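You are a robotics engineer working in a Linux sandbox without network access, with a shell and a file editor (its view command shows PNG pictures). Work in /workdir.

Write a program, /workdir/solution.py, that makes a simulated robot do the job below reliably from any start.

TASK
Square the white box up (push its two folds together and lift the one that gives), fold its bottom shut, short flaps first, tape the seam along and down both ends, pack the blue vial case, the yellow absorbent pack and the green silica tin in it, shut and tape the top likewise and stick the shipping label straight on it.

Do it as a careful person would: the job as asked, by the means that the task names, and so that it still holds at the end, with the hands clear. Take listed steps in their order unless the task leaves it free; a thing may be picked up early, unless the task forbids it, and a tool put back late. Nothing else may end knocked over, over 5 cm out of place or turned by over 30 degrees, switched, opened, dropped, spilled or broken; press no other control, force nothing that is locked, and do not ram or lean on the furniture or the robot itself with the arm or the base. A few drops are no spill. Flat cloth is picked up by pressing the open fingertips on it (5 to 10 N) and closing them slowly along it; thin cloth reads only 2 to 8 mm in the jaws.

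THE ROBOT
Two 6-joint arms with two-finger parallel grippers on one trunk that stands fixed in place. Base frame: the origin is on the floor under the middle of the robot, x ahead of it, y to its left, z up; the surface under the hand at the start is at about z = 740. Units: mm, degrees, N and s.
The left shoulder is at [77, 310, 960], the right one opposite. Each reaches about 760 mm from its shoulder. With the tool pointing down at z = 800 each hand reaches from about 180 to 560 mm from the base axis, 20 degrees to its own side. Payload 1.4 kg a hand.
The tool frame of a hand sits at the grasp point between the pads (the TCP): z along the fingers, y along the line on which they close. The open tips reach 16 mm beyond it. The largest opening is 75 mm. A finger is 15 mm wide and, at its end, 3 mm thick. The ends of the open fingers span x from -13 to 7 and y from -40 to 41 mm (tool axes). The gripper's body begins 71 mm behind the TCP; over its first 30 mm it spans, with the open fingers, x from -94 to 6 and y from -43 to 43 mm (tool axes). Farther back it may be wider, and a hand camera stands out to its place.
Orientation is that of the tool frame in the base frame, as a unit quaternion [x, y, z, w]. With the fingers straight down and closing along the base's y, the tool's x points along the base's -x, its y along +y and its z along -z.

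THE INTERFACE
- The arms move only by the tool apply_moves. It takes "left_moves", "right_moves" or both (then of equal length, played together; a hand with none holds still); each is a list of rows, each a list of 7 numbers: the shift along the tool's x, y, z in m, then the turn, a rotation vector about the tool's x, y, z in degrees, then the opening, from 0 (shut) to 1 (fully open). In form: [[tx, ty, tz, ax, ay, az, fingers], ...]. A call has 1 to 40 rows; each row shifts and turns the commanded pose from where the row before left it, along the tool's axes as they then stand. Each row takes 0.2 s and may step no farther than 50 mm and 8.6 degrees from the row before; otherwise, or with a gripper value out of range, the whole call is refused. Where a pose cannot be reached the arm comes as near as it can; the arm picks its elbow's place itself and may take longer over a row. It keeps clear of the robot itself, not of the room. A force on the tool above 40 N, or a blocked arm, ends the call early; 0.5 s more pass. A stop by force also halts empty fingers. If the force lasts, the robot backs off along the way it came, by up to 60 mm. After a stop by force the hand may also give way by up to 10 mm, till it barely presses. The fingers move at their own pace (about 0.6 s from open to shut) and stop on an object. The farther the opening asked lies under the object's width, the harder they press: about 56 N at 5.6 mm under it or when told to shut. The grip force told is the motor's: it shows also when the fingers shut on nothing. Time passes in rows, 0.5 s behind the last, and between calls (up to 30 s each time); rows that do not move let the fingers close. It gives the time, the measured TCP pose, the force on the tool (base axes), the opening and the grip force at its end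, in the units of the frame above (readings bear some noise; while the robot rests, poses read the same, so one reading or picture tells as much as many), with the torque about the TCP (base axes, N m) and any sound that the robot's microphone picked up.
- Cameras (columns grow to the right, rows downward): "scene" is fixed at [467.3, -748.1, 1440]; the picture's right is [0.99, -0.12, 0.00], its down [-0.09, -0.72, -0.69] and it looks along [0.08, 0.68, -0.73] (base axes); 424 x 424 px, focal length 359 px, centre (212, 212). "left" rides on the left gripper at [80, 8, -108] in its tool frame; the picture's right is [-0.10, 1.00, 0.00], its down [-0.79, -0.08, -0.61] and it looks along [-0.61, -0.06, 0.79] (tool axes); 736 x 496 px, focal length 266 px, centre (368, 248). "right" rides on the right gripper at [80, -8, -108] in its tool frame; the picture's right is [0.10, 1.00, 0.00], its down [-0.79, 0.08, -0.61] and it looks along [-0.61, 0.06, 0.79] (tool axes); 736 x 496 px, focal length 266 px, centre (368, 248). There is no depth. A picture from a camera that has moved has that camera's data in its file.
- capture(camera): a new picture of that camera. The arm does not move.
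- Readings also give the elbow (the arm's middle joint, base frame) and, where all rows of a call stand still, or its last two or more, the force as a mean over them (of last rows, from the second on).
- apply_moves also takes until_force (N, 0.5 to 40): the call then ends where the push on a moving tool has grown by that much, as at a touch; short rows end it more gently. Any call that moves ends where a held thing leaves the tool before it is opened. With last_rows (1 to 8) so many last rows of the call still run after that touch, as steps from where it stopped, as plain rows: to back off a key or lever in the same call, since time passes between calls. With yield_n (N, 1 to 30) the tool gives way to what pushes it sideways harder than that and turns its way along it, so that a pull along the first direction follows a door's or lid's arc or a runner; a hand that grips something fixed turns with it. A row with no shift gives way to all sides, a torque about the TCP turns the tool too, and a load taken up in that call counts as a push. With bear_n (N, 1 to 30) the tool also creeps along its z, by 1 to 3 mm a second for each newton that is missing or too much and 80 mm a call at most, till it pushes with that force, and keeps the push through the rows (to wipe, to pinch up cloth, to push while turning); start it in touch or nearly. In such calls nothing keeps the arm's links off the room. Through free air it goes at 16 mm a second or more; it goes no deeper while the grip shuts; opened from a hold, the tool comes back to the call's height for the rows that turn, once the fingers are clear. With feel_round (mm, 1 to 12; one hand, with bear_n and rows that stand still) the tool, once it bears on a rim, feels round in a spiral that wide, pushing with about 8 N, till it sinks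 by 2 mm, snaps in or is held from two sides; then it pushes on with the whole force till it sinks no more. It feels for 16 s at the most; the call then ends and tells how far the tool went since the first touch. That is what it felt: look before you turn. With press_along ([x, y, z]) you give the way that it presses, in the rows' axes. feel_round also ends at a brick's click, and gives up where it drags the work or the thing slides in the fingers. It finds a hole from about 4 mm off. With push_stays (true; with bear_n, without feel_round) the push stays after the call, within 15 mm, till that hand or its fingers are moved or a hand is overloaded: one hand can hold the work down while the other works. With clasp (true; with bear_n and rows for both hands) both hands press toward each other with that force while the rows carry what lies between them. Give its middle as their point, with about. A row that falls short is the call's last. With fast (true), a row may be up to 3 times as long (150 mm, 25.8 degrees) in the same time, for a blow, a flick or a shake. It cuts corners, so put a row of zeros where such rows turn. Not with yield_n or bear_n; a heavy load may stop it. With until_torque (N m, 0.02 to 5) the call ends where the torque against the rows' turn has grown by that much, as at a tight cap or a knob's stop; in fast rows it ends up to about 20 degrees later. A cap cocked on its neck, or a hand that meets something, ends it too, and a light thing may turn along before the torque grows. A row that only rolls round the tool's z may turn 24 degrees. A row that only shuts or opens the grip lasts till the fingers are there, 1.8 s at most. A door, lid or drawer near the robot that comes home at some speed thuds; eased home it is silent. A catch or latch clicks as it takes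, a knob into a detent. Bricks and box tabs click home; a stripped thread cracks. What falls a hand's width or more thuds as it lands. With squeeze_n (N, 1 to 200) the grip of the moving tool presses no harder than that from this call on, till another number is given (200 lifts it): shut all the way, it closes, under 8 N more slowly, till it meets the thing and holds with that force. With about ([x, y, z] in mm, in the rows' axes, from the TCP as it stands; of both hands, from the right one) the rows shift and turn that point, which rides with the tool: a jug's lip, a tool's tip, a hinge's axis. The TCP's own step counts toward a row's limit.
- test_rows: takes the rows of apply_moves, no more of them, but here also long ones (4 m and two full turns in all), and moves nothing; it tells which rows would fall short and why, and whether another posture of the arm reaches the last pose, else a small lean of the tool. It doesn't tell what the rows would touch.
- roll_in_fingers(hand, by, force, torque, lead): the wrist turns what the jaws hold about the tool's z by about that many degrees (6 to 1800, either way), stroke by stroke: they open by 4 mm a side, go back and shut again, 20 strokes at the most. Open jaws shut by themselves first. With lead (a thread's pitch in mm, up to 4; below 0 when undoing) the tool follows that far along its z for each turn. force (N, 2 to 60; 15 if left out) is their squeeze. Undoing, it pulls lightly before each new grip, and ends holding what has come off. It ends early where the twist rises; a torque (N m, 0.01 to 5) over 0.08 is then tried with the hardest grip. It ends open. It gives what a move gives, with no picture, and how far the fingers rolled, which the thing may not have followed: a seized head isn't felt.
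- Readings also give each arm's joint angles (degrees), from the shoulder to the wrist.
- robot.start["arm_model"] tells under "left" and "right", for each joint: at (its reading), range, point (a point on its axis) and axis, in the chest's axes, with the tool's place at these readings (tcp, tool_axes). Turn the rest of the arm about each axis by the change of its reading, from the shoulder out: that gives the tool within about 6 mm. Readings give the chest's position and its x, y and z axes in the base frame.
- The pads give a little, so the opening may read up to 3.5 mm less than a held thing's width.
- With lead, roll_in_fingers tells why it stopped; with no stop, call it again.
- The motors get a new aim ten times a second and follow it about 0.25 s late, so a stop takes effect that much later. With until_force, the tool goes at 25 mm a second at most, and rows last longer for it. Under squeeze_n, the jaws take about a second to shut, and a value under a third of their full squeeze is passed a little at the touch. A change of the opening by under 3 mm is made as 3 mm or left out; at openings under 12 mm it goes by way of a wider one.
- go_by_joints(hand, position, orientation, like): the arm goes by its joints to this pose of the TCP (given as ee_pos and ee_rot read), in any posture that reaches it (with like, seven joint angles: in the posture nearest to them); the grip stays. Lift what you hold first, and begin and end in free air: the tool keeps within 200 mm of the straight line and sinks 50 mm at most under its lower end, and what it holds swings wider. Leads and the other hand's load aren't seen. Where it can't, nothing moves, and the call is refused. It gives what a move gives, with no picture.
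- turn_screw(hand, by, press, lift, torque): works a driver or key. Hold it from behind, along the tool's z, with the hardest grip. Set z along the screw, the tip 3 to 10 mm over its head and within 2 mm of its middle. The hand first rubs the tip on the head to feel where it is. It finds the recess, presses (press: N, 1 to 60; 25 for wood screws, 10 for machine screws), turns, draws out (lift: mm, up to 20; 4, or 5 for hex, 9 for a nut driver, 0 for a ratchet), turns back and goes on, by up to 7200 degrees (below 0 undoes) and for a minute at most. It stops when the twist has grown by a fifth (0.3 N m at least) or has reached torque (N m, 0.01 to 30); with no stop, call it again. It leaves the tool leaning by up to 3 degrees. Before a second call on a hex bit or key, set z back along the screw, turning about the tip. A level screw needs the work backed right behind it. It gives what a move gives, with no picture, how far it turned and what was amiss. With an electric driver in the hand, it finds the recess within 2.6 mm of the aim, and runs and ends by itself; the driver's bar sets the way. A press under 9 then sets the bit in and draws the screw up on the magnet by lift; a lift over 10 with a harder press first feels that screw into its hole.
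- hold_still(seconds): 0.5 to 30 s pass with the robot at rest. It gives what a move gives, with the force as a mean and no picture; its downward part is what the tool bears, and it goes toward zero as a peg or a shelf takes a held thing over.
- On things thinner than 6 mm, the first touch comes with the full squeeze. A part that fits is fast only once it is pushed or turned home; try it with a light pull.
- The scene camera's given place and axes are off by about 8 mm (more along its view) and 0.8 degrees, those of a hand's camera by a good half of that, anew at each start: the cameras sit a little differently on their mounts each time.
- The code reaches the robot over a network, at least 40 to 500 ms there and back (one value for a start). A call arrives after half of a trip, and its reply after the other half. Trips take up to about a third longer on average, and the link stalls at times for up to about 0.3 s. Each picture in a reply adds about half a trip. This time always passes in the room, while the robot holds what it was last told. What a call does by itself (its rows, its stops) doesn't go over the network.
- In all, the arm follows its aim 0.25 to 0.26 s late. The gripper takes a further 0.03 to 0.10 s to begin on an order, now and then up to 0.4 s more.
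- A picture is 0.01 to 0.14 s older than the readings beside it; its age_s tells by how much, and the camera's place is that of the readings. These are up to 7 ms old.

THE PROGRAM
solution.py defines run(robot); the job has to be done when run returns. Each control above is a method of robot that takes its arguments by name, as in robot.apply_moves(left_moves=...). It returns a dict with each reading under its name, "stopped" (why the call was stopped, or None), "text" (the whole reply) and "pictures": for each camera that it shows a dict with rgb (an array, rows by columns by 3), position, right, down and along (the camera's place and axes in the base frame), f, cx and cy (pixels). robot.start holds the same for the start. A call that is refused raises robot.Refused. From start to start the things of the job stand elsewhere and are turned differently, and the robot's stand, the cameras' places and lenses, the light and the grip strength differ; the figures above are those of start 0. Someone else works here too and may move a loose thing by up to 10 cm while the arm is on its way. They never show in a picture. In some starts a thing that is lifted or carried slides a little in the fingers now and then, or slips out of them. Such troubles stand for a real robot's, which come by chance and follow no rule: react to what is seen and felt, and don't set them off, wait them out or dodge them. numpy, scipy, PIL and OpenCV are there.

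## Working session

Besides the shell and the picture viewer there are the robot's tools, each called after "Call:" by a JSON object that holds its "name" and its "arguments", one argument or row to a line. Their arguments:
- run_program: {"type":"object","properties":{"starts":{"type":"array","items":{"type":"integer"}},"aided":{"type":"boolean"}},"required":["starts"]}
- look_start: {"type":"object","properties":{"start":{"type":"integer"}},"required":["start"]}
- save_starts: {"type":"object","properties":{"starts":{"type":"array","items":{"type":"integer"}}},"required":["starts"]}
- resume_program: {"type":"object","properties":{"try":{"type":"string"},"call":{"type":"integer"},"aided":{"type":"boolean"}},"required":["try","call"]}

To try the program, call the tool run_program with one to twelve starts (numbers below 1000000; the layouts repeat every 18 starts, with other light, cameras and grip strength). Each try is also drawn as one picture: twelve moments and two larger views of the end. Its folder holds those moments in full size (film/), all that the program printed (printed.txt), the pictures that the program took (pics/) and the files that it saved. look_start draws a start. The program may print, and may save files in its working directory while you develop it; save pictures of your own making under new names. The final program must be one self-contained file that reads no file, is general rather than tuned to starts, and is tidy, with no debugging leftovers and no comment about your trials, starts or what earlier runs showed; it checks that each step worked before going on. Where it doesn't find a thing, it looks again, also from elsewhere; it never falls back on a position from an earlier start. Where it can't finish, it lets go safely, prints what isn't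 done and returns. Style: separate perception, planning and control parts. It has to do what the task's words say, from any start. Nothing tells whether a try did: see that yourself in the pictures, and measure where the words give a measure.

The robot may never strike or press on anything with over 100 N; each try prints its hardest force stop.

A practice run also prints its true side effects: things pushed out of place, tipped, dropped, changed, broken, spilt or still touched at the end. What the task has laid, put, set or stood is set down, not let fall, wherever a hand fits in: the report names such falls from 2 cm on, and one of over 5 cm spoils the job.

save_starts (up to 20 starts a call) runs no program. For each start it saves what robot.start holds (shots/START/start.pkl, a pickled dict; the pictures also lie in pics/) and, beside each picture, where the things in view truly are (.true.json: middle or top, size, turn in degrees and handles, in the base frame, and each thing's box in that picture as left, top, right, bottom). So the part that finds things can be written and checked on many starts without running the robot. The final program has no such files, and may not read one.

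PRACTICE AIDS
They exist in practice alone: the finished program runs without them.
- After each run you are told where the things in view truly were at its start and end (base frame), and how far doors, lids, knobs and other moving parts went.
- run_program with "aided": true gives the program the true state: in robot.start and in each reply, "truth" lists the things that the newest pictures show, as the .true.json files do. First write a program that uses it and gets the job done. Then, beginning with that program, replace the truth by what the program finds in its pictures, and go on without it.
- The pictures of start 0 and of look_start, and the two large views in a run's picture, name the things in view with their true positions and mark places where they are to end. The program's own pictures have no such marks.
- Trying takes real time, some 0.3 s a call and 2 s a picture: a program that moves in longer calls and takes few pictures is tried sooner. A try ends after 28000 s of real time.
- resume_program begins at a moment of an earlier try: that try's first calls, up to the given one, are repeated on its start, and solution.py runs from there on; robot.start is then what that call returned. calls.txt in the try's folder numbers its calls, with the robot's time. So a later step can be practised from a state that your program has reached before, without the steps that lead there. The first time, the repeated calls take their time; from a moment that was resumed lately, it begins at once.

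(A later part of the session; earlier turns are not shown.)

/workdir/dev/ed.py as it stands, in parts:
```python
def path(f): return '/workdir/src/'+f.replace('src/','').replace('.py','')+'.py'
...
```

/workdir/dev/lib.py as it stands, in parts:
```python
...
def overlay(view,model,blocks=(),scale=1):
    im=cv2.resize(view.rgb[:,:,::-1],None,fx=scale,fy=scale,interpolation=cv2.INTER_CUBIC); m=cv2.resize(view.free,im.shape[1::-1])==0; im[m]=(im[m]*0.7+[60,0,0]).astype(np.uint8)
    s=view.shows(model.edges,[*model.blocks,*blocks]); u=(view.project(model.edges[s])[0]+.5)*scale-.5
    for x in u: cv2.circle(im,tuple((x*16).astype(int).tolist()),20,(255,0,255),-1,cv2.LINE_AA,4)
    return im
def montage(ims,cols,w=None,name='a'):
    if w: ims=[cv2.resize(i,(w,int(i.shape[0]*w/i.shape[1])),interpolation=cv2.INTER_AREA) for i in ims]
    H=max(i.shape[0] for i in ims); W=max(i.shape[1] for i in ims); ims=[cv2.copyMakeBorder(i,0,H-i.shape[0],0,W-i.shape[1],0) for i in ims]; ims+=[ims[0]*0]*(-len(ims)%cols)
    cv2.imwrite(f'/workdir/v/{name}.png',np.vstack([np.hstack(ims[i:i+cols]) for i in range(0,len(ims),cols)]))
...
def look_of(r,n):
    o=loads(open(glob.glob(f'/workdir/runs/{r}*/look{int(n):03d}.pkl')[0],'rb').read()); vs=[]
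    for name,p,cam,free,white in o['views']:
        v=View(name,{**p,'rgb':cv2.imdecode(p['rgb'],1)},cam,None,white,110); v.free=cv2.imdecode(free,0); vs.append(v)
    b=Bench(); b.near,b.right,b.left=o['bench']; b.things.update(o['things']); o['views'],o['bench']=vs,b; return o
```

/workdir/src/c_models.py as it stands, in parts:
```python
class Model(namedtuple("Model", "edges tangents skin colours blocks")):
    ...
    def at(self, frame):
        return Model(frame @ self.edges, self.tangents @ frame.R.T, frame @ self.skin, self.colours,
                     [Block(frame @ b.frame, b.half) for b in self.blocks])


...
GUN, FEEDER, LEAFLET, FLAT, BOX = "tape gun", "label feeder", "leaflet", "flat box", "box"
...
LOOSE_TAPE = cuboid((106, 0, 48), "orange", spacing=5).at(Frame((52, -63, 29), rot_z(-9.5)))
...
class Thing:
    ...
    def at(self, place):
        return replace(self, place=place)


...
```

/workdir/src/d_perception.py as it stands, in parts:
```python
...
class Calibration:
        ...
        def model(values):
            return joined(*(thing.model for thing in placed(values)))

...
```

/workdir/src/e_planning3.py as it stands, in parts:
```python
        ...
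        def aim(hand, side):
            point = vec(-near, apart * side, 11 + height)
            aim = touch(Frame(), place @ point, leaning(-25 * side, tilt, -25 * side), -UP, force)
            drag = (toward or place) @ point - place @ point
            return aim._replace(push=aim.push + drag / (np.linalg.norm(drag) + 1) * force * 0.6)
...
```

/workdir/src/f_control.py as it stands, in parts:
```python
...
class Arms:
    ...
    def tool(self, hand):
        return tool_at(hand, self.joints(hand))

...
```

View /workdir/v/a.png

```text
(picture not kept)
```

```bash
cd /workdir && sed -n 1,400p src/d_perception.py
```

```text
# ======================================================================================
# Perception
# ======================================================================================

CAMERAS = (*HANDS, "scene")

# Hue, its half range, and the least and greatest saturation, after white balance.
TINTS = {"table": (31, 13, 0.17, 0.44), "orange": (27, 9, 0.48, 1), "yellow": (46, 9, 0.42, 1),
         "red": (2, 14, 0.36, 1), "green": (138, 25, 0.25, 1), "blue": (225, 20, 0.36, 1)}


def smeared(image, blur):
    """A blurred copy, no finer than it need be."""
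    step = 1 + blur // 2
    return cv2.GaussianBlur(image, (0, 0), blur)[::step, ::step].astype(np.float16)


class View:
    """A picture, with the frame of its camera (right, down, along) and the robot's place in it."""

    def __init__(self, name, picture, camera, robot, white, nearest):
        self.name, self.picture, self.rgb = name, picture, picture["rgb"]
        self.camera, self.white, self.nearest = camera, white, nearest
        self.focal, self.centre = picture["f"], vec(picture["cx"], picture["cy"]) - 0.5
        self.free = np.ones(self.rgb.shape[:2], np.uint8)
        for pixel, depth, radius in zip(*self.project(robot.centres), robot.radii) if robot else ():
            if depth > radius + 12 and np.abs(pixel).max() < 3000:
                size = (radius + 6) * self.focal / np.sqrt(depth ** 2 - radius ** 2) + 2
                cv2.circle(self.free, tuple(pixel.astype(int).tolist()), int(size), 0, -1)
        self.free[:3] = self.free[-3:] = self.free[:, :3] = self.free[:, -3:] = 0
        self._maps = {}

    def project(self, points, camera=None):
        local = (camera or self.camera).inverse @ points
        return local[..., :2] / np.maximum(local[..., 2:], 1) * self.focal + self.centre, local[..., 2]

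    def rays(self, pixels):
        """Directions in the camera's own axes."""
        pixels = np.atleast_2d(pixels)
        return unit(np.column_stack([(pixels - self.centre) / self.focal, np.ones(len(pixels))]))

    def read(self, image, pixels):
        """The values at some pixels of a map of the picture, which may be a whole number of times smaller."""
        limit, step = vec(image.shape[1] - 1, image.shape[0] - 1), round(len(self.rgb) / len(image))
        index = np.clip(pixels / step + 0.5, 0, limit).astype(int)
        return image[index[..., 1], index[..., 0]]

    def unhidden(self, points, blocks):
        """Which points no block hides."""
        shown = np.ones(len(points), bool)
        reach = 1 - 3.0 / np.linalg.norm(points - self.camera.p, axis=1)
        for frame, half in blocks:
            start = frame.inverse @ self.camera.p
            step = frame.inverse @ points - start + 1e-9
            half = np.maximum(half - 1.0, 0.01)
            a, b = (-half - start) / step, (half - start) / step
            enter, leave = np.minimum(a, b).max(1), np.maximum(a, b).min(1)
            shown &= ~((enter < leave) & (enter < reach) & (leave > 0))
        return shown

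    def shows(self, points, blocks=()):
        pixels, depth = self.project(points)
        return (depth > self.nearest) & (self.read(self.free, pixels) > 0) & self.unhidden(points, blocks)

    @cached_property
    def coloured(self):
        """For each colour, where the picture has it."""
        smooth = cv2.GaussianBlur((self.rgb / self.white).astype(np.float32), (0, 0), 0.8)
        hue, saturation, value = cv2.split(cv2.cvtColor(smooth, cv2.COLOR_RGB2HSV))
        value /= np.percentile(value, 97)
        masks = {"white": (saturation < 0.15) & (value > 0.68), "dark": value < 0.38, "pale": value > 0.58,
                 "grey": (saturation < 0.17) & (value > 0.2)}
        for colour, (middle, span, low, high) in TINTS.items():
            apart = np.abs(hue - middle)
            masks[colour] = ((np.minimum(apart, 360 - apart) < span) & (value > 0.1)
                             & (saturation > low) & (saturation <= high))
        return {colour: mask & (self.free > 0) for colour, mask in masks.items()}

    @cached_property
    def tones(self):
        """The picture on a scale on which steps in the shade count nearly as much as lit ones."""
        return cv2.GaussianBlur(np.log(self.rgb.astype(np.float32) + 40), (0, 0), 0.7)

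    def likeness(self, colour, blur):
        """1 on this colour, -1 on bare table, 0 where the picture tells nothing."""
        if (colour, blur) not in self._maps:
            self._maps[colour, blur] = smeared(self.coloured[colour].astype(np.float32) - self.coloured["table"], blur)
        return self._maps[colour, blur]

    def edge_field(self, blur):
        """The edges of the picture, smeared out, as vectors at twice their direction."""
        if blur not in self._maps:
            dx, dy = (cv2.Sobel(self.tones, -1, *order) / 8 for order in ((1, 0), (0, 1)))
            field = np.dstack([(dy * dy - dx * dx).mean(2), -2 * (dx * dy).mean(2)])
            power = np.linalg.norm(field, axis=2)
            strongest = cv2.dilate(power, np.ones((5, 5), np.uint8))
            field *= (self.free / (strongest + 0.02 ** 2))[..., None] * np.hypot(1, 1.1 * blur)
            self._maps[blur] = smeared(field, blur)
        return self._maps[blur]

    def crossings(self, points, tangents, reach):
        """Looks across each edge of a model for the edge in the picture.

        Gives where it is, the direction across it, and whether one was found.
        """
        pixels = self.project(points)[0]
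        along = unit(self.project(points + tangents)[0] - pixels + 1e-9)
        across = along[:, ::-1] * (1, -1)
        steps = np.arange(-reach - 1, reach + 1.01, 0.5)
        profile = 0
        for beside in (-1.5, 0, 1.5):
            where = (pixels + along * beside)[:, None] + across[:, None] * steps[:, None]
            profile += cv2.remap(self.tones, where.astype(np.float32), None, cv2.INTER_LINEAR,
                                 borderMode=cv2.BORDER_REPLICATE) / 3
        slope = np.sqrt(((profile[:, 2:] - profile[:, :-2]) ** 2).mean(2))
        before, here, after = slope[:, :-2], slope[:, 1:-1], slope[:, 2:]
        worth = np.where((here >= before) & (here > after) & (here > 0.014),
                         np.sqrt(here) * np.exp(-(steps[2:-2] / reach) ** 2), 0)
        best = np.arange(len(points)), worth.argmax(1)
        fraction = (after - before)[best] / (2 * (2 * here - before - after)[best] + 1e-9)
        offset = steps[2:-2][best[1]] + 0.5 * np.clip(fraction, -1, 1)
        return pixels + across * offset[:, None], across, worth[best] > 0

    @cached_property
    def features(self):
        sift = cv2.SIFT_create(1200, contrastThreshold=0.02)
        points, words = sift.detectAndCompute(cv2.cvtColor(self.rgb, cv2.COLOR_RGB2GRAY), self.free)
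        if words is None:
            return np.zeros((0, 3)), np.zeros((0, 128))
        return self.rays(np.array([p.pt for p in points]) - 0.25), np.sqrt(words / words.sum(1, keepdims=True))


# --- fitting models to views ----------------------------------------------------------

def edge_match(view, points, tangents, blur):
    """How well the picture has an edge, running the same way, at each point."""
    pixels = view.project(points)[0]
    x, y = np.moveaxis(unit(view.project(points + tangents)[0] - pixels + 1e-9), -1, 0)
    field = view.read(view.edge_field(blur), pixels)
    return np.minimum(field[..., 0] * (x * x - y * y) + field[..., 1] * 2 * x * y, 1)


def skin_match(view, points, colours, blur):
    """How well the picture has the right colour at each point."""
    pixels, match = view.project(points)[0], np.zeros(points.shape[:-1])
    for colour in set(colours):
        match[..., colours == colour] = view.read(view.likeness(colour, blur), pixels[..., colours == colour, :])
    return match


def agreement(model, views, blocks=(), blur=1):
    """A score by which to choose among models of the same thing."""
    blocks, total = [*model.blocks, *blocks], 0.0
    for view in views:
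        edges, skin = view.shows(model.edges, blocks), view.shows(model.skin, blocks)
        total += (edge_match(view, model.edges[edges], model.tangents[edges], blur) - 0.2).sum()
        total += np.minimum(skin_match(view, model.skin[skin], model.colours[skin], blur), 0.2).sum()
    return total


def nudged(frame, values):
    return frame @ Frame((values[0], values[1], 0), rot_z(values[2]))


def search(form, guess, reach, turn, views, blocks=()):
    """The frame, shifted and turned in its own plane from a guess, in which a form suits the views best."""
    random, placed = np.random.default_rng(0), form.at(guess)
    blocks = [*placed.blocks, *blocks]
    seen = [(view, *(random.permutation(np.flatnonzero(view.unhidden(points, blocks)))[:most]
                     for points, most in ((placed.edges, 120), (placed.skin, 60)))) for view in views]

    def score(trials, blur):
        turns, total = np.array([rot_z(-angle) for angle in trials[:, 2]]) @ guess.R.T, np.zeros(len(trials))
        places = (guess @ (trials * vec(1, 1, 0)))[:, None]
        for view, edges, skin in seen:
            total += edge_match(view, places + form.edges[edges] @ turns, form.tangents[edges] @ turns, blur).sum(1)
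            total += skin_match(view, places + form.skin[skin] @ turns, form.colours[skin], blur).sum(1)
        return total

    limits = vec(reach, reach, turn)
    width = limits / 4
    trials = np.vstack([ZERO, random.uniform(-1, 1, (200 + 8 * int(reach + turn), 3)) * limits])
    for blur in (7, 4, 4, 2, 1):
        best = trials[np.argsort(-score(trials, blur))[:10]]
        trials = np.vstack([best, np.repeat(best, 16, 0) + random.normal(0, 1, (160, 3)) * width])
        width = width / 2
    return nudged(guess, best[0])


def edge_pairs(model, view, blocks, reach):
    """The edge points that the view shows and has an edge for, with that edge, and how many it shows."""
    shown = np.flatnonzero(view.shows(model.edges, [*model.blocks, *blocks]))
    if not len(shown):
        return shown, np.zeros((0, 2)), np.zeros((0, 2)), 0
    pixels, across, found = view.crossings(model.edges[shown], model.tangents[shown], reach)
    return shown[found], pixels[found], across[found], len(shown)


def refine(build, spreads, views, blocks=()):
    """Fits the numbers that build a model, all nought at first, to the edges in the views."""
    values = np.zeros(len(spreads))
    for reach in (6, 4, 3):
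        model = build(values)
        pairs = [(view, *edge_pairs(model, view, blocks, reach)[:3]) for view in views]
        slopes = np.dstack([build(values + step * 0.1).edges - model.edges for step in np.eye(len(values))]) * 10

        def misfit(change):
            edges = model.edges + slopes @ change
            return np.concatenate([((view.project(edges[index])[0] - pixels) * across).sum(1)
                                   for view, index, pixels, across in pairs])

        values = values + robust_step(misfit, values, spreads, reach / 2.5)
    return values


def robust_step(misfit, values, spreads, scale):
    """The change of the values that makes the misfits small, giving large ones little weight."""
    count, base = len(values), misfit(0 * values)
    slopes = np.column_stack([misfit(step * 0.01) - base for step in np.eye(count)]) * 100
    prior, change = 1 / np.asarray(spreads, float) ** 2, np.zeros(count)
    for _ in range(6):
        weights = 0.15 / (1 + ((base + slopes @ change) / scale) ** 2) ** 2
        change = -np.linalg.solve(slopes.T * weights @ slopes + np.diag(prior),
                                  slopes.T @ (weights * base) + prior * values)
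    return change


# The shares of a model's edges that must be found in the views to accept it, and to look no further.
LIKELY, SURE = 0.56, 0.78


def support(model, views, blocks=()):
    """The share of a model's edges that the views bear out, and how many they show.

    The share is none if its colours are amiss; grey does not count, as it takes on the table's tint in the shade.
    """
    blocks, misses, shown, likeness = [*model.blocks, *blocks], [], 0, []
    for view in views:
        index, pixels, across, count = edge_pairs(model, view, blocks, 4)
        misses += list(np.abs(((view.project(model.edges[index])[0] - pixels) * across).sum(1)))
        shown += count
        skin = view.shows(model.skin, blocks) & (model.colours != "grey")
        likeness += list(skin_match(view, model.skin[skin], model.colours[skin], 1))
    found = np.clip((4.0 - np.array(misses)) / 2.8, 0, 1).sum()
    return found / max(shown, 25) * (np.sum(likeness) >= 0.3 * len(likeness)), shown


def share_coloured(points, colour, views, blocks):
    """The share of the points, as often as they are seen, that have a colour; None if hardly any is seen."""
    seen = np.concatenate([view.read(view.coloured[colour], view.project(points[view.shows(points, blocks)])[0])
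                           for view in views])
    return seen.mean() if len(seen) > len(points) / 3 else None


def locate(form, guess, reach, turn, views, blocks=()):
    found = search(form, guess, reach, turn, views, blocks) if reach else guess
    if reach > 40 or turn > 30:
        found = search(form, found, 20, 15, views, blocks)
    return nudged(found, refine(lambda values: form.at(nudged(found, values)), (8, 8, 8), views, blocks))


def fit_thing(guess, reach, turn, views, blocks):
    if guess.name == BOX:
        return fit_carton(guess, reach, turn, views, blocks)
    return guess.at(locate(guess.form, guess.place, reach, 1 if guess.is_round else turn, views, blocks))


def fit_carton(guess, reach, turn, views, blocks):
    """The box near a guess, with the lean of its walls and the angles of the flaps that are ajar."""
    def best(cartons):
        return max(cartons, key=lambda carton: agreement(carton.model, views, blocks)
                   - 0.15 * np.abs(np.subtract(carton.flaps, guess.flaps)).sum())

    loose = not guess.bottom_shut and guess.flaps != SHUT
    leans = guess.lean + (vec(-24, -12, 0, 12, 24) if loose and guess.tip == 90 else vec(0))
    cartons = [replace(guess, lean=lean) for lean in leans]
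    found = best(c.at(locate(c.form, c.place, reach, turn, views, blocks)) for c in cartons)
    ajar = np.isin(guess.flaps, (0, 90), invert=True)
    for flap in np.flatnonzero(ajar):
        found = best(found.folded(angle, flap) for angle in range(-11, 96, 4))

    def build(values):
        return replace(found, place=nudged(found.place, values), lean=found.lean + values[3] * loose,
                       flaps=tuple(found.flaps + values[4:] * ajar))

    return build(refine(lambda values: build(values).model, (6, 6, 4, 4, 4, 4, 4, 4), views, blocks))


def fit_across(model, direction, views, blocks):
    """How far in a direction a model has to be shifted to suit the views, if it does so anywhere near."""
    shifted = {shift: model.at(Frame(direction * shift)) for shift in range(-22, 23)}
    best = max(shifted, key=lambda shift: agreement(shifted[shift], views, blocks, 2))
    return best if support(shifted[best], views, blocks)[0] > LIKELY else None


def slide_in_jaws(model, point, tool, views):
    """How far a point of a held thing has slid from where its model has it; None if the thing is not found."""
    jaws = tool @ Frame(ZERO, rot_x(90))
    form = model.at(jaws.inverse)
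    found = locate(form, jaws, 30, 12, views)
    if support(form.at(found), views)[0] < LIKELY:
        return None
    return np.linalg.norm(found @ jaws.inverse @ point - point)


# --- calibration ----------------------------------------------------------------------

# How far an arm's joint readings and its camera's place and turn may be off, and how much
# further the camera may stray in any one posture.
ARM_SPREADS = vec(0.7, 0.6, 0.6, 1.5, 2, 2.5, 0.8, 0.8, 1.5, 0.3, 0.3, 0.3)
STRAY_SPREADS = vec(1.2, 1.2, 1.2, 0.18, 0.18, 0.18)


def adjusted(frame, values):
    return frame @ Frame(values[:3], rot(values[3:]))


def align_camera(views, model, spreads, blocks=()):
    """The true frame of the camera that took these views, from a model whose place is known."""
    given = views[0].camera

    def score(values):
        for view in views:
            view.camera = adjusted(given, values)
        return sum(edge_match(view, model.edges, model.tangents, 2).sum() for view in views)

    values = max(np.random.default_rng(0).normal(0, 1.3, (600, 6)) * spreads, key=score)
    for reach in (6, 4, 3, 3):
        score(values)
        pairs = [(view, *edge_pairs(model, view, blocks, reach)[:3]) for view in views]

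        def misfit(change):
            camera = adjusted(given, values + change)
            return 2 * np.concatenate([((view.project(model.edges[index], camera)[0] - pixels) * across).sum(1)
                                       for view, index, pixels, across in pairs])

        values = values + robust_step(misfit, values, spreads, reach)
    score(values)
    return views[0].camera


def mount_from_fingers(hand, views):
    """Where a hand's camera sits, from the open fingers, which alone stay put in its pictures."""
    blend = np.percentile([view.rgb for view in views], 70, axis=0).astype(np.uint8)
    view = View(hand, {**views[0].picture, "rgb": blend}, camera_mount(hand), None, views[0].white, 25)
    return align_camera([view], fingers_model(), vec(3, 3, 5.5, 0.3, 0.3, 0.3))


def matched_rays(views):
    """Pairs of rays from two views to the same feature, with the numbers of the views."""
    numbers, rays = [], []
    for (i, a), (j, b) in combinations(enumerate(view.features for view in views), 2):
        if min(len(a[0]), len(b[0])) > 2:
            distance = 2 - 2 * a[1] @ b[1].T
            nearest, rows = np.argpartition(distance, 1, axis=1), np.arange(len(distance))
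            clear = distance[rows, nearest[:, 0]] < 0.6 * distance[rows, nearest[:, 1]]
            clear &= distance.argmin(0)[nearest[:, 0]] == rows
            numbers += [(i, j)] * clear.sum()
            rays.append(np.stack([a[0][clear], b[0][nearest[clear, 0]]], axis=1))
    every = len(numbers) // 3000 + 1
    return np.array(numbers)[::every], np.concatenate(rays)[::every]


class Calibration:
    """Finds the errors of the joint readings from the hands' views of the same features and things."""

    def __init__(self, views, readings, mounts):
        self.views, self.readings, self.mounts = views, readings, mounts
        self.numbers, self.rays = matched_rays(views)
        self.errors = np.zeros(24 + 6 * len(views))
        self.spreads = np.concatenate([ARM_SPREADS, ARM_SPREADS, np.tile(STRAY_SPREADS, len(views))])

    def result(self, hand, errors=None):
        """The offsets of the arm's joints and the mount of its camera."""
        own = (self.errors if errors is None else errors)[12 * HANDS.index(hand):][:12]
        return own[:6], adjusted(self.mounts[hand], own[6:])

    def _cameras(self, errors):
        arms = {hand: self.result(hand, errors) for hand in HANDS}
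        return [adjusted(tool_at(view.name, q + arms[view.name][0]) @ arms[view.name][1], stray)
                for view, q, stray in zip(self.views, self.readings, errors[24:].reshape(-1, 6))]

    def _ray_misfit(self, cameras):
        places, turns = np.array([c.p for c in cameras]), np.array([c.R for c in cameras])
        a, b = np.einsum("nkij,nkj->kni", turns[self.numbers], self.rays)
        base = unit(places[self.numbers[:, 0]] - places[self.numbers[:, 1]])
        size = np.sqrt((np.cross(a, base) ** 2 + np.cross(b, base) ** 2).sum(1))
        return (np.cross(a, b) * base).sum(1) / size * self.views[0].focal

    def _correct(self, change):
        self.errors = self.errors + change
        for view, camera in zip(self.views, self._cameras(self.errors)):
            view.camera = camera

    def fit_features(self):
        for scale in (30, 14, 6, 3):
            self._correct(robust_step(lambda change: self._ray_misfit(self._cameras(self.errors + change)) * 4 / scale,
                                      self.errors, self.spreads, 4))
```

```bash
cd /workdir && sed -n 400,592p src/d_perception.py; export OMP_NUM_THREADS=1; cat > dev/t.py <<'E'
import sys; sys.path.insert(0,'dev')
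from lib import *
ims=[]
for r,n in (('096_start16',214),('096_start16',268),('096_start14',None),('096_start15',None)):
    if n is None:
        l=[x for x in open(glob.glob(f'runs/{r}*/log.txt')[0]) if 'fit_across' in x][0]; print(l); n=int(l.split(']')[0].split('[')[1])-1
    o=look_of(r,n); v=o['views'][0]; g,gr=o['load']['right']; held=o['job'].arms.aim['right'].tool@gr.inverse
    ims.append(overlay(v,LOOSE_TAPE.at(held),o['things'][BOX].model.blocks,2)[200:800,400:1100])
montage(ims,2)
E
python dev/t.py
```

```text
                                      self.errors, self.spreads, 4))

    def fit_things(self, things):
        """Adds the edges of things of known size, which fix the height; gives the things anew."""
        shifts, count = np.zeros(3 * len(things)), len(self.errors)

        def placed(values):
            return [thing.at(nudged(thing.place, v)) for thing, v in zip(things, values.reshape(-1, 3))]

        def model(values):
            return joined(*(thing.model for thing in placed(values)))

        for reach in (9, 6, 4, 3, 3):
            pairs = [edge_pairs(model(shifts), view, TRUNK, reach)[:3] for view in self.views]

            def misfit(change):
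                cameras, edges = self._cameras(self.errors + change[:count]), model(shifts + change[count:]).edges
                return np.concatenate([3 * self._ray_misfit(cameras)] + [
                    1.5 * ((view.project(edges[index], camera)[0] - pixels) * across).sum(1)
                    for view, camera, (index, pixels, across) in zip(self.views, cameras, pairs)])

            change = robust_step(misfit, np.concatenate([self.errors, shifts]),
                                 np.concatenate([self.spreads, np.full(len(shifts), 20)]), reach)
            self._correct(change[:count])
            shifts = shifts + change[count:]
        return placed(shifts)


def white_of(views):
    """The colour that a camera gives to the box, the brightest thing in the middle of the table."""
    grid = np.array(list(product(range(330, 640, 6), range(-300, 300, 6), [TABLE])))
    tints = []
    for view in views:
        shades = view.read(view.rgb, view.project(grid[view.shows(grid)])[0]).astype(float)
        if len(shades) > 300:
            bright = np.median(shades[shades[:, 2] >= np.percentile(shades[:, 2], 85)], axis=0)
            tints.append(bright / bright.mean())
    return np.median(tints, axis=0) if tints else np.ones(3)


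# --- finding things on the table ------------------------------------------------------

GRID_X, GRID_Y = np.arange(220, 900, 5), np.arange(-760, 800, 5)
GRID = np.array(list(product(GRID_X, GRID_Y, [TABLE]))).reshape(len(GRID_X), len(GRID_Y), 3)
# By which colours, at what height and over what width a thing is first made out, and how far
# from there and from straight it is then sought.
CLUES = {FLAT: (["white"], 9, 250, 50, 45), CASE: (["blue"], 15, 60, 30, 90), PACK: (["yellow"], 12, 60, 30, 90),
         TIN: (["green"], 15, 40, 30, 90), GUN: (["orange", "red"], 30, 110, 30, 180),
         FEEDER: (["dark"], 0, 100, 60, 45), LEAFLET: (["grey"], 0, 250, 130, 20),
         BOX: (["grey"], 0, 160, 70, 45)}


def colour_map(views, colours, height):
    """For each spot of the grid, the share of the views in which it has one of these colours."""
    points = GRID.reshape(-1, 3) + UP * height
    votes, seen = np.zeros(len(points)), np.zeros(len(points))
    for view in views:
        shown, pixels = view.shows(points, TRUNK), view.project(points)[0]
        votes += shown * sum(view.read(view.coloured[colour], pixels) for colour in colours)
        seen += shown
    return (votes / (seen + 0.3)).reshape(GRID.shape[:2])


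class Bench:
    """What is known of the table and of the things on it."""

    def __init__(self):
        self.things = {}
        self.near, self.right, self.left = GRID_X[0], GRID_Y[0], GRID_Y[-1]

    @property
    def table(self):
        return block((self.near + 400, (self.left + self.right) / 2, TABLE - 50), (800, self.left - self.right, 100))

    @property
    def fixtures(self):
        """The trunk, and the wall that may stand at the table's left edge."""
        return [*TRUNK, block((self.near + 200, self.left + 90, TABLE + 400), (1400, 200, 1000))]

    def blocks(self, *without):
        """Everything that stands on the table or about it."""
        return self.fixtures + [b for name, thing in self.things.items() if name not in without for b in thing.model.blocks]

    def put(self, thing):
        self.things[thing.name] = thing

    def inset(self, points):
        """How far points lie inside the table's edges."""
        x, y = points[..., 0], points[..., 1]
        return np.minimum(x - self.near, np.minimum(y - self.right, self.left - y))

    def measure_table(self, views):
        bare = colour_map(views, ["table"], 0) > 0.45
        rows, columns = np.flatnonzero(bare.sum(1) > 30), np.flatnonzero(bare.sum(0) > 12)
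        if not len(rows) or not len(columns):
            raise Trouble("the table is not to be seen")
        self.near, self.right, self.left = GRID_X[rows[0]], GRID_Y[columns[0]], GRID_Y[columns[-1]]

    def spot(self, name, views):
        """Where on the table the thing's colours show best, if anywhere."""
        colours, height, width = CLUES[name][:3]
        within = self.inset(GRID) > 25 * (name in (FEEDER, LEAFLET, BOX))
        if name in (FLAT, BOX, LEAFLET):
            within &= (GRID[..., 0] > 700) if name == LEAFLET else (GRID[..., 0] < 640)
        share = cv2.GaussianBlur(colour_map(views, colours, height) * within, (0, 0), width / 15)
        return GRID.reshape(-1, 3)[share.argmax()] if share.max() > 0.2 else None

    def find(self, name, views, others=()):
        """Looks for a thing as it is expected, then anywhere, also in the other states given.

        Tells whether it was found.
        """
        blocks, known = self.blocks(name), self.things.get(name)

        def guesses():
            if known:
                yield [(known, 0, 0), *((thing, 20, 8) for thing in (known, *others))]
                yield [(thing, 105, 25) for thing in (known, *others)]
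            spot = self.spot(name, views)
            if spot is not None:
                place = level(750 if name == LEAFLET else spot[0], spot[1], known.place.yaw if known else 0)
                likeliest = known or thing_at(name, place)
                yield [(thing.at(place), *CLUES[name][3:]) for thing in (likeliest, *others, *likeliest.other_ways_up)]

        best, most = None, 0
        for group in guesses():
            for guess in group:
                thing = fit_thing(*guess, views, blocks)
                share, shown = support(thing.model, views, blocks)
                if share > LIKELY and (share - 0.45) * shown > 1.1 * most:
                    best, most, sure = thing, (share - 0.45) * shown, share > SURE
            if best and sure:
                break
        if best:
            self.put(best)
        return bool(best)

    def review(self, views, *without):
        """Finds anew the things that the views show to have left their places."""
        for name, thing in list(self.things.items()):
            if name not in without and name in LOOSE:
                share, shown = support(thing.model, views, self.blocks(name))
                if shown > 25 and share < LIKELY:
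                    self.find(name, views)


class Eyes:
    """Takes pictures and knows where the cameras truly are."""

    def __init__(self, robot, arms):
        self.robot, self.arms = robot, arms
        self.mounts = {hand: camera_mount(hand) for hand in HANDS}
        self.white = {name: np.ones(3) for name in CAMERAS}
        self.scene = None

    def look(self, *names, hiding=HANDS, nearest=110):
        """Views from the cameras named, or from all, without the parts in which the hiding arms show."""
        robot = balls(*(arm_shape(hand, self.arms.joints(hand), self.arms.width(hand) / FULL_OPENING)
                        for hand in hiding))
        views = []
        for name in names or CAMERAS:
            picture = self.robot.capture(camera=name)["pictures"][name]
            if name in HANDS:
                camera = self.arms.tool(name) @ self.mounts[name]
            else:
                camera = self.scene or Frame(picture["position"], axes(picture["along"], picture["right"]))
            views.append(View(name, picture, camera, robot, self.white[name], nearest))
        return views

    def calibrate(self, views, readings, bench):
        """From the survey's views and the joint readings that go with those of the hands."""
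        of = {name: [view for view in views if view.name == name] for name in CAMERAS}
        self.white = {name: white_of(of[name]) for name in CAMERAS}
        for view in views:
            view.white = self.white[view.name]
        close = [view for view in views if view.name in HANDS]
        fit = Calibration(close, readings, {hand: mount_from_fingers(hand, of[hand]) for hand in HANDS})
        fit.fit_features()
        spots = {name: bench.spot(name, close) for name in (FLAT, *ITEM_SIZE)}
        rough = [fit_thing(thing_at(name, level(*spot[:2], 0)), *CLUES[name][3:], close[::3], TRUNK)
                 for name, spot in spots.items() if spot is not None]
        if not rough:
            raise Trouble("neither the box nor what goes in it is to be seen")
        for thing in fit.fit_things(rough):
            bench.put(thing)
        self.mounts = {hand: fit.result(hand)[1] for hand in HANDS}
        self.arms.recalibrate({hand: fit.result(hand)[0] for hand in HANDS})
        bench.measure_table(close)
        for name in (*LOOSE, LEAFLET, FLAT):
            if not bench.find(name, close):
                bench.things.pop(name, None)
        known = joined(*(thing.model for thing in bench.things.values()))
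        self.scene = align_camera(of["scene"], known, vec(6, 6, 10, 0.7, 0.7, 0.7), TRUNK)
  [231] fit_across 0

  [229] fit_across 1
```

View /workdir/v/a.png

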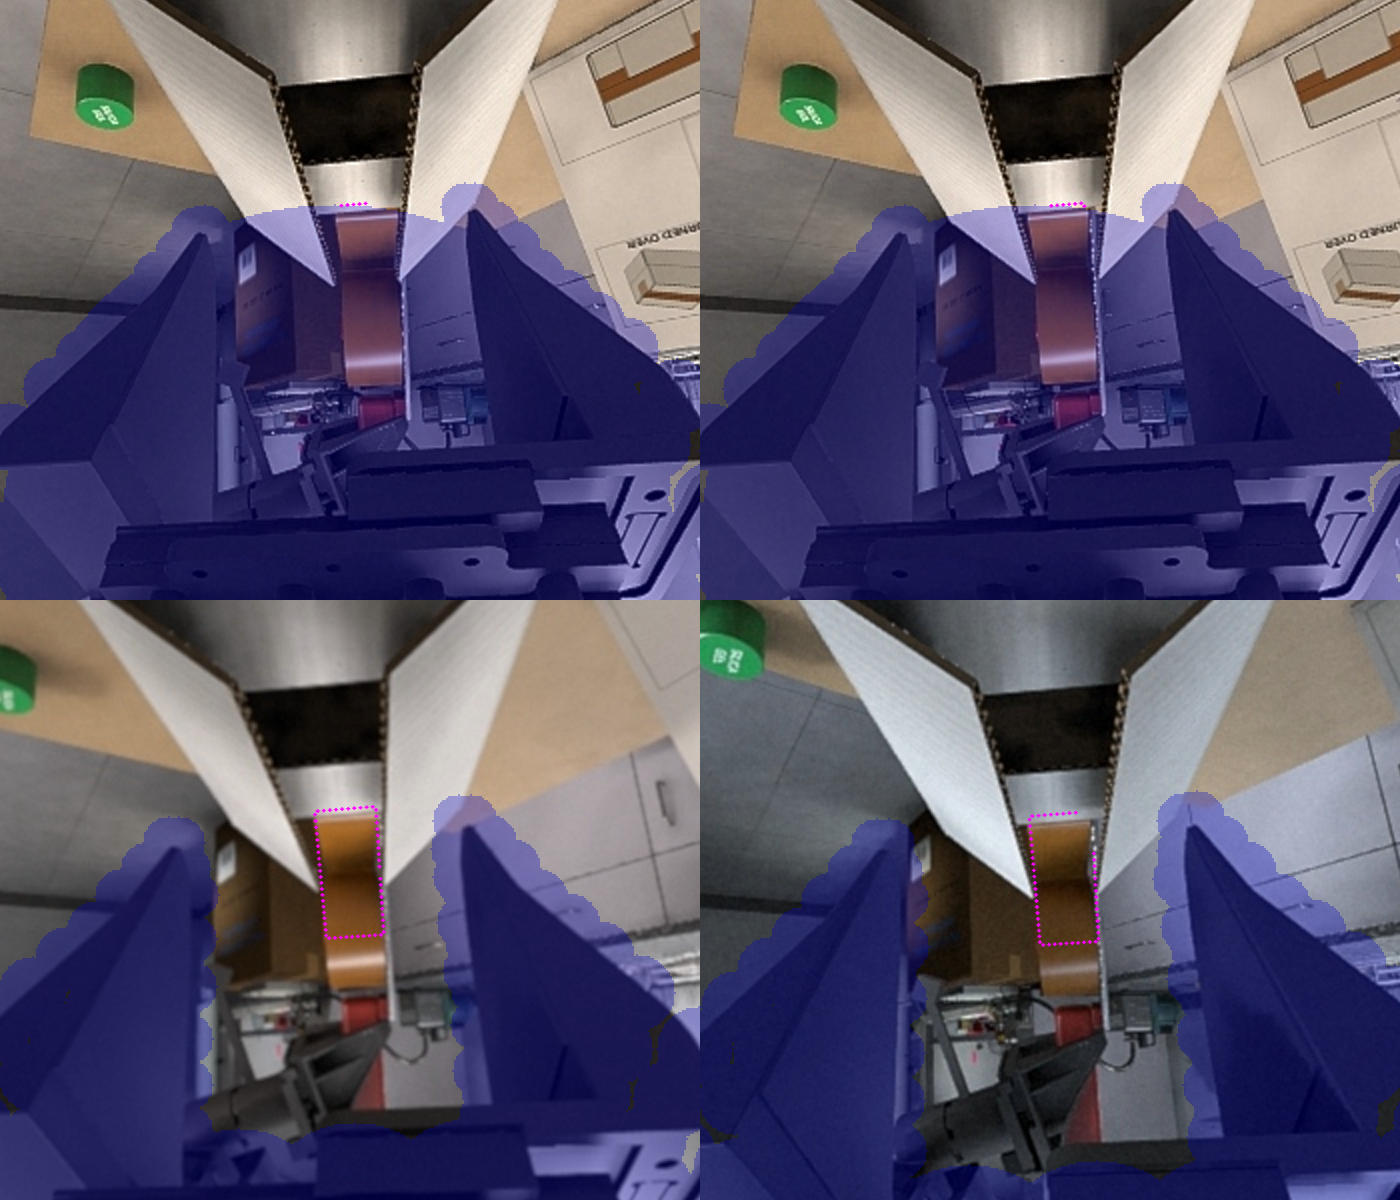

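```bash
cd /workdir && cat src/b_shapes.py && sed -n 1,283p src/c_models.py
```

```text
# ======================================================================================
# Models of the robot and the things
# ======================================================================================

Block = namedtuple("Block", "frame half")
Balls = namedtuple("Balls", "centres radii")


def block(centre, size, R=EYE):
    return Block(Frame(centre, R), np.asarray(size, float) / 2)


def balls(*groups):
    """Joins groups of centres, each with one radius or with its own radii."""
    groups = [(np.atleast_2d(centres), radius) for centres, radius in groups]
    return Balls(np.vstack([c for c, _ in groups]),
                 np.concatenate([np.zeros(len(c)) + radius for c, radius in groups]))


def carried(frame, shape):
    return Balls(frame @ shape.centres, shape.radii)


def gaps(shape, blocks):
    """The distance from the nearest ball of the shape to each block."""
    places, halves = np.array([(b.frame.p, b.half) for b in blocks]).transpose(1, 0, 2)[..., None]
    local = np.array([b.frame.R.T for b in blocks]) @ (shape.centres.T.copy() - places)
    beyond = np.abs(local) - halves
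    distance = np.sqrt((np.maximum(beyond, 0) ** 2).sum(1)) + np.minimum(beyond.max(1), 0)
    return (distance - shape.radii).min(1)


def gap_between(a, b):
    """The room between two arms, with an allowance that grows with the thickness of their parts."""
    def facing(shape, other):
        low, high = (other.centres.T - other.radii).min(1), (other.centres.T + other.radii).max(1)
        distance = np.linalg.norm(shape.centres - np.clip(shape.centres, low, high), axis=1) - shape.radii
        return distance < max(distance.min() + 1, 80)

    i, j = facing(a, b), facing(b, a)
    radii = a.radii[i, None] + b.radii[j]
    return (cdist(a.centres[i], b.centres[j]) - radii - np.minimum(0.3 * radii, 12)).min()


def finger_points():
    """Points on the skin of one finger of a shut gripper, in the tool's axes."""
    sections = ((16, -12, 3), (-19, -33, 10), (-45, -55, 19), (-68, -94, 27))
    points = []
    for lower, upper in zip(sections, sections[1:]):
        for z, fin, thickness in np.linspace(lower, upper, 3, endpoint=upper is sections[-1]):
            points += [line((fin, y, z), (6, y, z), 16) for y in (0, thickness)]
    return np.vstack(points)


FINGER = finger_points()
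PALM = np.array(list(product(np.linspace(-88, 0, 7), np.linspace(-39, 39, 6), (-77, -95))))
ARM_LINKS = {1: balls((line((0, 0, 60), (0, 0, 264), 35), 48)),
             2: balls((line((-60, 0, 30), (-60, 0, 245), 25), 36)),
             3: balls((line((0, -20, 0), (0, 20, 0), 20), 38), (line(ZERO, (0, 0, 74), 25), 36)),
             4: balls((line((-45, 0, 0), (20, 0, 0), 20), 36))}
TRUNK = [block((20, 0, 840), (300, 900, 110)), block((20, 0, 1100), (90, 90, 500))]
TABLE_TOP = block((900, 0, TABLE - 50), (1280, 2000, 100))


@lru_cache(maxsize=64)
def hand_shape(hand, grip):
    """Balls that fill the gripper and its camera, in the tool's axes."""
    finger = FINGER + vec(0, grip * FULL_OPENING / 2, 0)
    camera = camera_mount(hand).p
    return balls((finger, 0), (finger * vec(1, -1, 1), 0), (PALM, 7),
                 (line((-10, 0, -112), camera, 10), 6), (camera + vec(2, 0, -2), 17),
                 (line((-44, 0, -125), (-44, 0, -166), 14), 35))


def arm_shape(hand, q, grip):
    frames = chain(hand, q)
    links = [carried(frames[k], shape) for k, shape in ARM_LINKS.items()]
    return balls(carried(frames[-1], hand_shape(hand, grip)), *links)


def guarded(hand, q, shape):
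    """An arm's shape with the room round its elbow and wrist that the robot keeps the other arm out of."""
    frames = chain(hand, q)
    return balls(shape, (frames[2] @ vec(-60, 0, 0), 110), (frames[4] @ vec(-72, 0, 0), 40))


class Model(namedtuple("Model", "edges tangents skin colours blocks")):
    """What a thing looks like: points on its edges and on its coloured skin, and its bulk."""

    def at(self, frame):
        return Model(frame @ self.edges, self.tangents @ frame.R.T, frame @ self.skin, self.colours,
                     [Block(frame @ b.frame, b.half) for b in self.blocks])


def joined(*models):
    arrays = [np.concatenate(group) for group in list(zip(*models))[:4]]
    return Model(*arrays, [b for model in models for b in model.blocks])


def spread(half, spacing):
    count = max(1, round(2 * half / spacing))
    return ((np.arange(count) + 0.5) / count * 2 - 1) * half


def cuboid(size, colour, centre=ZERO, spacing=12.0):
    """A cuboid, or a plate if one side of it is nought."""
    half = np.asarray(size, float) / 2
    edges, tangents, skin = [], [], []
    for k in range(3):
        i, j = (k + 1) % 3, (k + 2) % 3
        if half[k]:
            for a, b in set(product((-half[i], half[i]), (-half[j], half[j]))):
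                along = spread(half[k], spacing)[:, None] * EYE[k]
                edges += list(along + a * EYE[i] + b * EYE[j])
                tangents += [EYE[k]] * len(along)
        if half[i] and half[j]:
            grid = product({-half[k], half[k]}, spread(half[i], spacing * 1.5), spread(half[j], spacing * 1.5))
            skin += [c * EYE[k] + a * EYE[i] + b * EYE[j] for c, a, b in grid]
    model = Model(np.array(edges), np.array(tangents), np.array(skin), np.full(len(skin), colour),
                  [block(ZERO, size)])
    return model.at(Frame(centre))


def drum(radius, height, colour, centre=ZERO, hollow=0.0):
    """An upright cylinder, or a disc if it has no height."""
    angles = np.linspace(0, 360, int(radius * 0.8), endpoint=False)
    ring = np.column_stack([cos(angles), sin(angles), 0 * angles])
    top, rims = UP * height / 2, {-height / 2, height / 2}
    skin = np.vstack([ring * (radius - 5) + top, ring * (hollow + 5) + top, ring * radius])
    side = radius * 2 * cos(45)
    model = Model(np.vstack([ring * radius + UP * z for z in rims]), np.vstack([np.cross(UP, ring)] * len(rims)),
                  skin, np.full(len(skin), colour),
                  [block(ZERO, (side, side, height), rot_z(a)) for a in (0, 30, 60)])
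    return model.at(Frame(centre))


def outline(corners, spacing=10.0):
    """Edges alone, from pairs of corners."""
    runs = [line(a, b, spacing) for a, b in corners]
    tangents = [np.tile(unit(run[-1] - run[0]), (len(run), 1)) for run in runs]
    return Model(np.vstack(runs), np.vstack(tangents), np.zeros((0, 3)), np.array([], str), [])


def skin_of(model):
    return model._replace(edges=model.edges[:0], tangents=model.tangents[:0])


def fingers_model():
    """The outline of the open fingers as their own camera sees it, in the tool's axes."""
    edges = vec(((3.3, 3.6, 16), (7.7, 6.2, -16)), ((7.7, 6.7, -18), (7.7, 17.6, -43)),
                ((-11.3, 1.2, 16), (-31.3, 0.5, -17)), ((3.7, 1.4, 18), (-8.3, 1.2, 18)))
    edges = edges + vec(0, FULL_OPENING / 2, 0)
    return outline([*edges, *(edges * vec(1, -1, 1))], 3)


# --- things that lie on the table; their frames are on it -----------------------------

CASE, PACK, TIN = "blue vial case", "yellow absorbent pack", "green silica tin"
GUN, FEEDER, LEAFLET, FLAT, BOX = "tape gun", "label feeder", "leaflet", "flat box", "box"
ITEM_SIZE = {CASE: vec(85, 50, 38), PACK: vec(90, 52, 30), TIN: vec(48, 48, 36)}
LABEL, BARE_FEEDER = "shipping label", "empty feeder"
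LOOSE = (*ITEM_SIZE, GUN, FEEDER)
LABEL_SIZE, LABEL_PLACE, LABEL_PINCH = vec(114, 76, 0), vec(-25.7, 0, 75.5), 17.0
LABEL_BED = vec(*product(range(-40, 21, 6), range(-28, 29, 7), [LABEL_PLACE[2]]))
ROLLER, ROLLER_RADIUS, HANDLE, ROLL_FACE = vec(104.5, -59.5, 29), 12.0, vec(-125, -27.5, 29), vec(0, 0, 54)

# How each thing is held: its width in the fingers, how far they open for it, the squeeze, and its weight.
Holding = namedtuple("Holding", "width opening squeeze weight")
HOLDING = {CASE: Holding(50, 1.0, 15, 1), PACK: Holding(51, 1.0, 10, 0.5), TIN: Holding(48, 1.0, 15, 0.5),
           GUN: Holding(21, 0.7, 200, 4), LABEL: Holding(0, 0.45, 200, 0)}


def flat_box_model():
    """Its x lies along the folds, and the fold that gives is at y = -185."""
    corners = []
    for side in (-1, 1):
        corners += [((126.8 * side, -178, 13), (126.8 * side, 28, 13)),
                    ((123 * side, 43, 12.7), (123 * side, 178, 7.8)),
                    ((58 * side, -183.5, 13), (120 * side, -183.5, 13)),
                    ((56 * side, 182.7, 7.8), (118 * side, 182.7, 7.8))]
    return joined(outline(corners), skin_of(cuboid((246, 366, 0), "white", (0, 0, 7), 14)))


def gun_model():
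    """The gun lies on its side, with its x from the handle toward the roller."""
    return joined(cuboid((129, 22, 28), "red", HANDLE, 9), drum(ROLLER_RADIUS, 48, "dark", ROLLER),
                  drum(54, 48, "orange", (0, 0, 30), hollow=38), drum(38, 0, "red", ROLL_FACE))


# The tape on its way from the roll to the roller.
LOOSE_TAPE = cuboid((106, 0, 48), "orange", spacing=5).at(Frame((52, -63, 29), rot_z(-9.5)))
FEEDER_BODY = cuboid((107, 118, 73), "dark", (4.7, 0, 36.5))
MODELS = {
    CASE: cuboid(ITEM_SIZE[CASE], "blue", (0, 0, 19), 7),
    PACK: cuboid(ITEM_SIZE[PACK], "yellow", (0, 0, 15), 7),
    TIN: drum(24, 36, "green", (0, 0, 18)),
    GUN: gun_model(),
    FEEDER: joined(FEEDER_BODY, cuboid(LABEL_SIZE, "white", LABEL_PLACE, 6)),
    BARE_FEEDER: FEEDER_BODY,
    LABEL: cuboid(LABEL_SIZE + 25 * UP, "white", -12 * UP),     # with the room into which it droops
    LEAFLET: cuboid((297, 420, 0), "grey", spacing=20).at(placing((-148.5, 0, 0), ZERO, rot_y(-63))),
    FLAT: flat_box_model(),
}


@dataclass(frozen=True)
class Thing:
    name: str
    place: Frame
    is_round, on_side, other_ways_up = False, False, ()

    @property
    def form(self):
        return MODELS[self.name]

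    @property
    def holding(self):
        return HOLDING[self.name]

    @cached_property
    def model(self):
        return self.form.at(self.place)

    def at(self, place):
        return replace(self, place=place)


@dataclass(frozen=True)
class Item(Thing):
    """One of the things to be packed. After a fall it may lie on its side."""
    on_side: bool = False

    @property
    def size(self):
        return ITEM_SIZE[self.name][[0, 2, 1] if self.on_side else [0, 1, 2]]

    @property
    def form(self):
        if not self.on_side:
            return MODELS[self.name]
        length, width, height = self.size / 2
        form = MODELS[self.name].at(placing(UP * width, UP * height, rot_x(90)))
        flanks = outline([((x, -width, height), (x, width, height)) for x in (-length, length)], 5)
        return joined(form, flanks) if self.name == TIN else form

    @property
    def other_ways_up(self):
        return [replace(self, on_side=not self.on_side)]

    @property
    def holding(self):
        return HOLDING[self.name]._replace(width=self.size[1])

    @property
    def is_round(self):
        return self.name == TIN and not self.on_side


def thing_at(name, place):
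    return (Item if name in ITEM_SIZE else Thing)(name, place)


# --- the box, once it is open ---------------------------------------------------------

HALF_LENGTH, HALF_WIDTH, FLAP, HALF_CARD = 112.0, 77.0, 75.0, 2.0
SHORT_HINGE, LONG_HINGE, LID = 47.0, 51.0, 53.0
# The flaps of one end, and the walls that they hang on, are numbered left, right, near, far.
SHORT_FLAPS, LONG_FLAPS = (0, 1), (2, 3)
HINGE_HEIGHT = (SHORT_HINGE, SHORT_HINGE, LONG_HINGE, LONG_HINGE)
HALF_HINGE = (HALF_WIDTH, HALF_WIDTH, HALF_LENGTH, HALF_LENGTH)
# Points that the tape must cover, on both sides of the seam and down the end at which it is cut.
SEAM = vec(*product(range(-100, 101, 20), (-8, 8), [LID + 1]))
TAIL = vec(*product([HALF_LENGTH + 3], (-8, 0, 8), (LID - 16, LID - 24, LID - 32)))
# Points inside the open box, and points on the tape that the label hides.
INSIDE = vec(*product(range(-100, 101, 5), range(-70, 71, 5), [0]))
UNDER_LABEL = vec(*product(range(-45, 46, 5), (4, 12), [LID + 1]))
UPRIGHT, SHUT = (0.0, 0.0, 0.0, 0.0), (90.0, 90.0, 90.0, 90.0)


def card(width, height, centre=ZERO):
    """An upright plate whose colour counts only on its outside, toward y."""
    plate = cuboid((width, 0, height), "grey", centre)
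    return plate._replace(skin=plate.skin + vec(0, 3.1, 0))


WALL_PLATES = [card(2 * half, 2 * height) for half, height in zip(HALF_HINGE, HINGE_HEIGHT)]
FLAP_PLATES = [card(2 * half - 8, FLAP, UP * FLAP / 2) for half in HALF_HINGE]


def walls(lean):
    """The frames in the middle of the walls, each with its y outward."""
    across = vec(sin(lean), cos(lean), 0) * HALF_WIDTH
    return (Frame((HALF_LENGTH, 0, 0), rot_z(-90 - lean)), Frame((-HALF_LENGTH, 0, 0), rot_z(90 - lean)),
            Frame(across), Frame(-across, rot_z(180)))


@lru_cache(maxsize=256)
def carton_form(lean, flaps, bottom_shut):
    parts = []
    for k, wall in enumerate(walls(lean)):
        parts += [WALL_PLATES[k].at(wall), FLAP_PLATES[k].at(wall @ Frame(UP * HINGE_HEIGHT[k], rot_x(flaps[k]))),
                  FLAP_PLATES[k].at(wall @ Frame(-UP * HINGE_HEIGHT[k], rot_x(180 - 90 * bottom_shut)))]
    return joined(*parts)


@dataclass(frozen=True)
class Carton(Thing):
    """The box. Its x runs along its length to the left and its z to the end that is worked on.

    place: the frame on the table under its middle, with x along the box
    tip: 0 with that end up, 90 with it toward the robot, 180 with it down
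    lean: how far the walls are out of square
    flaps: how far that end's left, right, near and far flaps are folded in
    """
    tip: float = 0.0
    lean: float = 0.0
    flaps: tuple = UPRIGHT
    bottom_shut: bool = False

    @property
    def depth(self):
        """How far the end that points down lies from the middle."""
        return LID if self.bottom_shut and self.tip < 90 else LONG_HINGE + FLAP

    @cached_property
    def attitude(self):
        half_width = HALF_CARD + HALF_WIDTH * cos(self.lean)
        return Frame(UP * (half_width * abs(sin(self.tip)) + self.depth * abs(cos(self.tip))), rot_x(-self.tip))

    @property
    def frame(self):
        return self.place @ self.attitude

    @property
    def top(self):
        """The frame in the middle of the shut flaps of a standing box."""
        return self.frame @ Frame(UP * LID)

    def hinge(self, flap, angle):
        """The frame on the hinge of a flap that is folded in by an angle, with z along the flap and y outward."""
        return self.frame @ walls(self.lean)[flap] @ Frame(UP * HINGE_HEIGHT[flap], rot_x(angle))

    def folded(self, angle, *flaps):
        return replace(self, flaps=tuple(float(angle) if k in flaps else old for k, old in enumerate(self.flaps)))

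    def surrounds(self, thing):
        return bool(np.all(np.abs(self.place.inverse @ thing.place.p)[:2] < (HALF_LENGTH, HALF_WIDTH)))

    @property
    def upsets(self):
        """The states in which a mishap may leave the box."""
        states = ((0, 0), (90, 0), *(((180, 0),) if self.bottom_shut else ((90, 40), (90, 75))))
        return [replace(self, tip=tip, lean=lean) for tip, lean in states if self.flaps == UPRIGHT]

    def without(self, *flaps):
        """The model with no bulk where these flaps are."""
        return self.model._replace(blocks=[b for k, b in enumerate(self.model.blocks) if k % 3 != 1 or k // 3 not in flaps])

    @property
    def form(self):
        return carton_form(self.lean, self.flaps, self.bottom_shut).at(self.attitude)

    @property
    def solid(self):
        """The model with the room between the walls filled."""
        inside = 2 * vec(HALF_LENGTH - HALF_WIDTH * abs(sin(self.lean)), HALF_WIDTH * cos(self.lean), SHORT_HINGE)
        return self.model._replace(blocks=[*self.model.blocks, Block(self.frame, inside / 2)])
```

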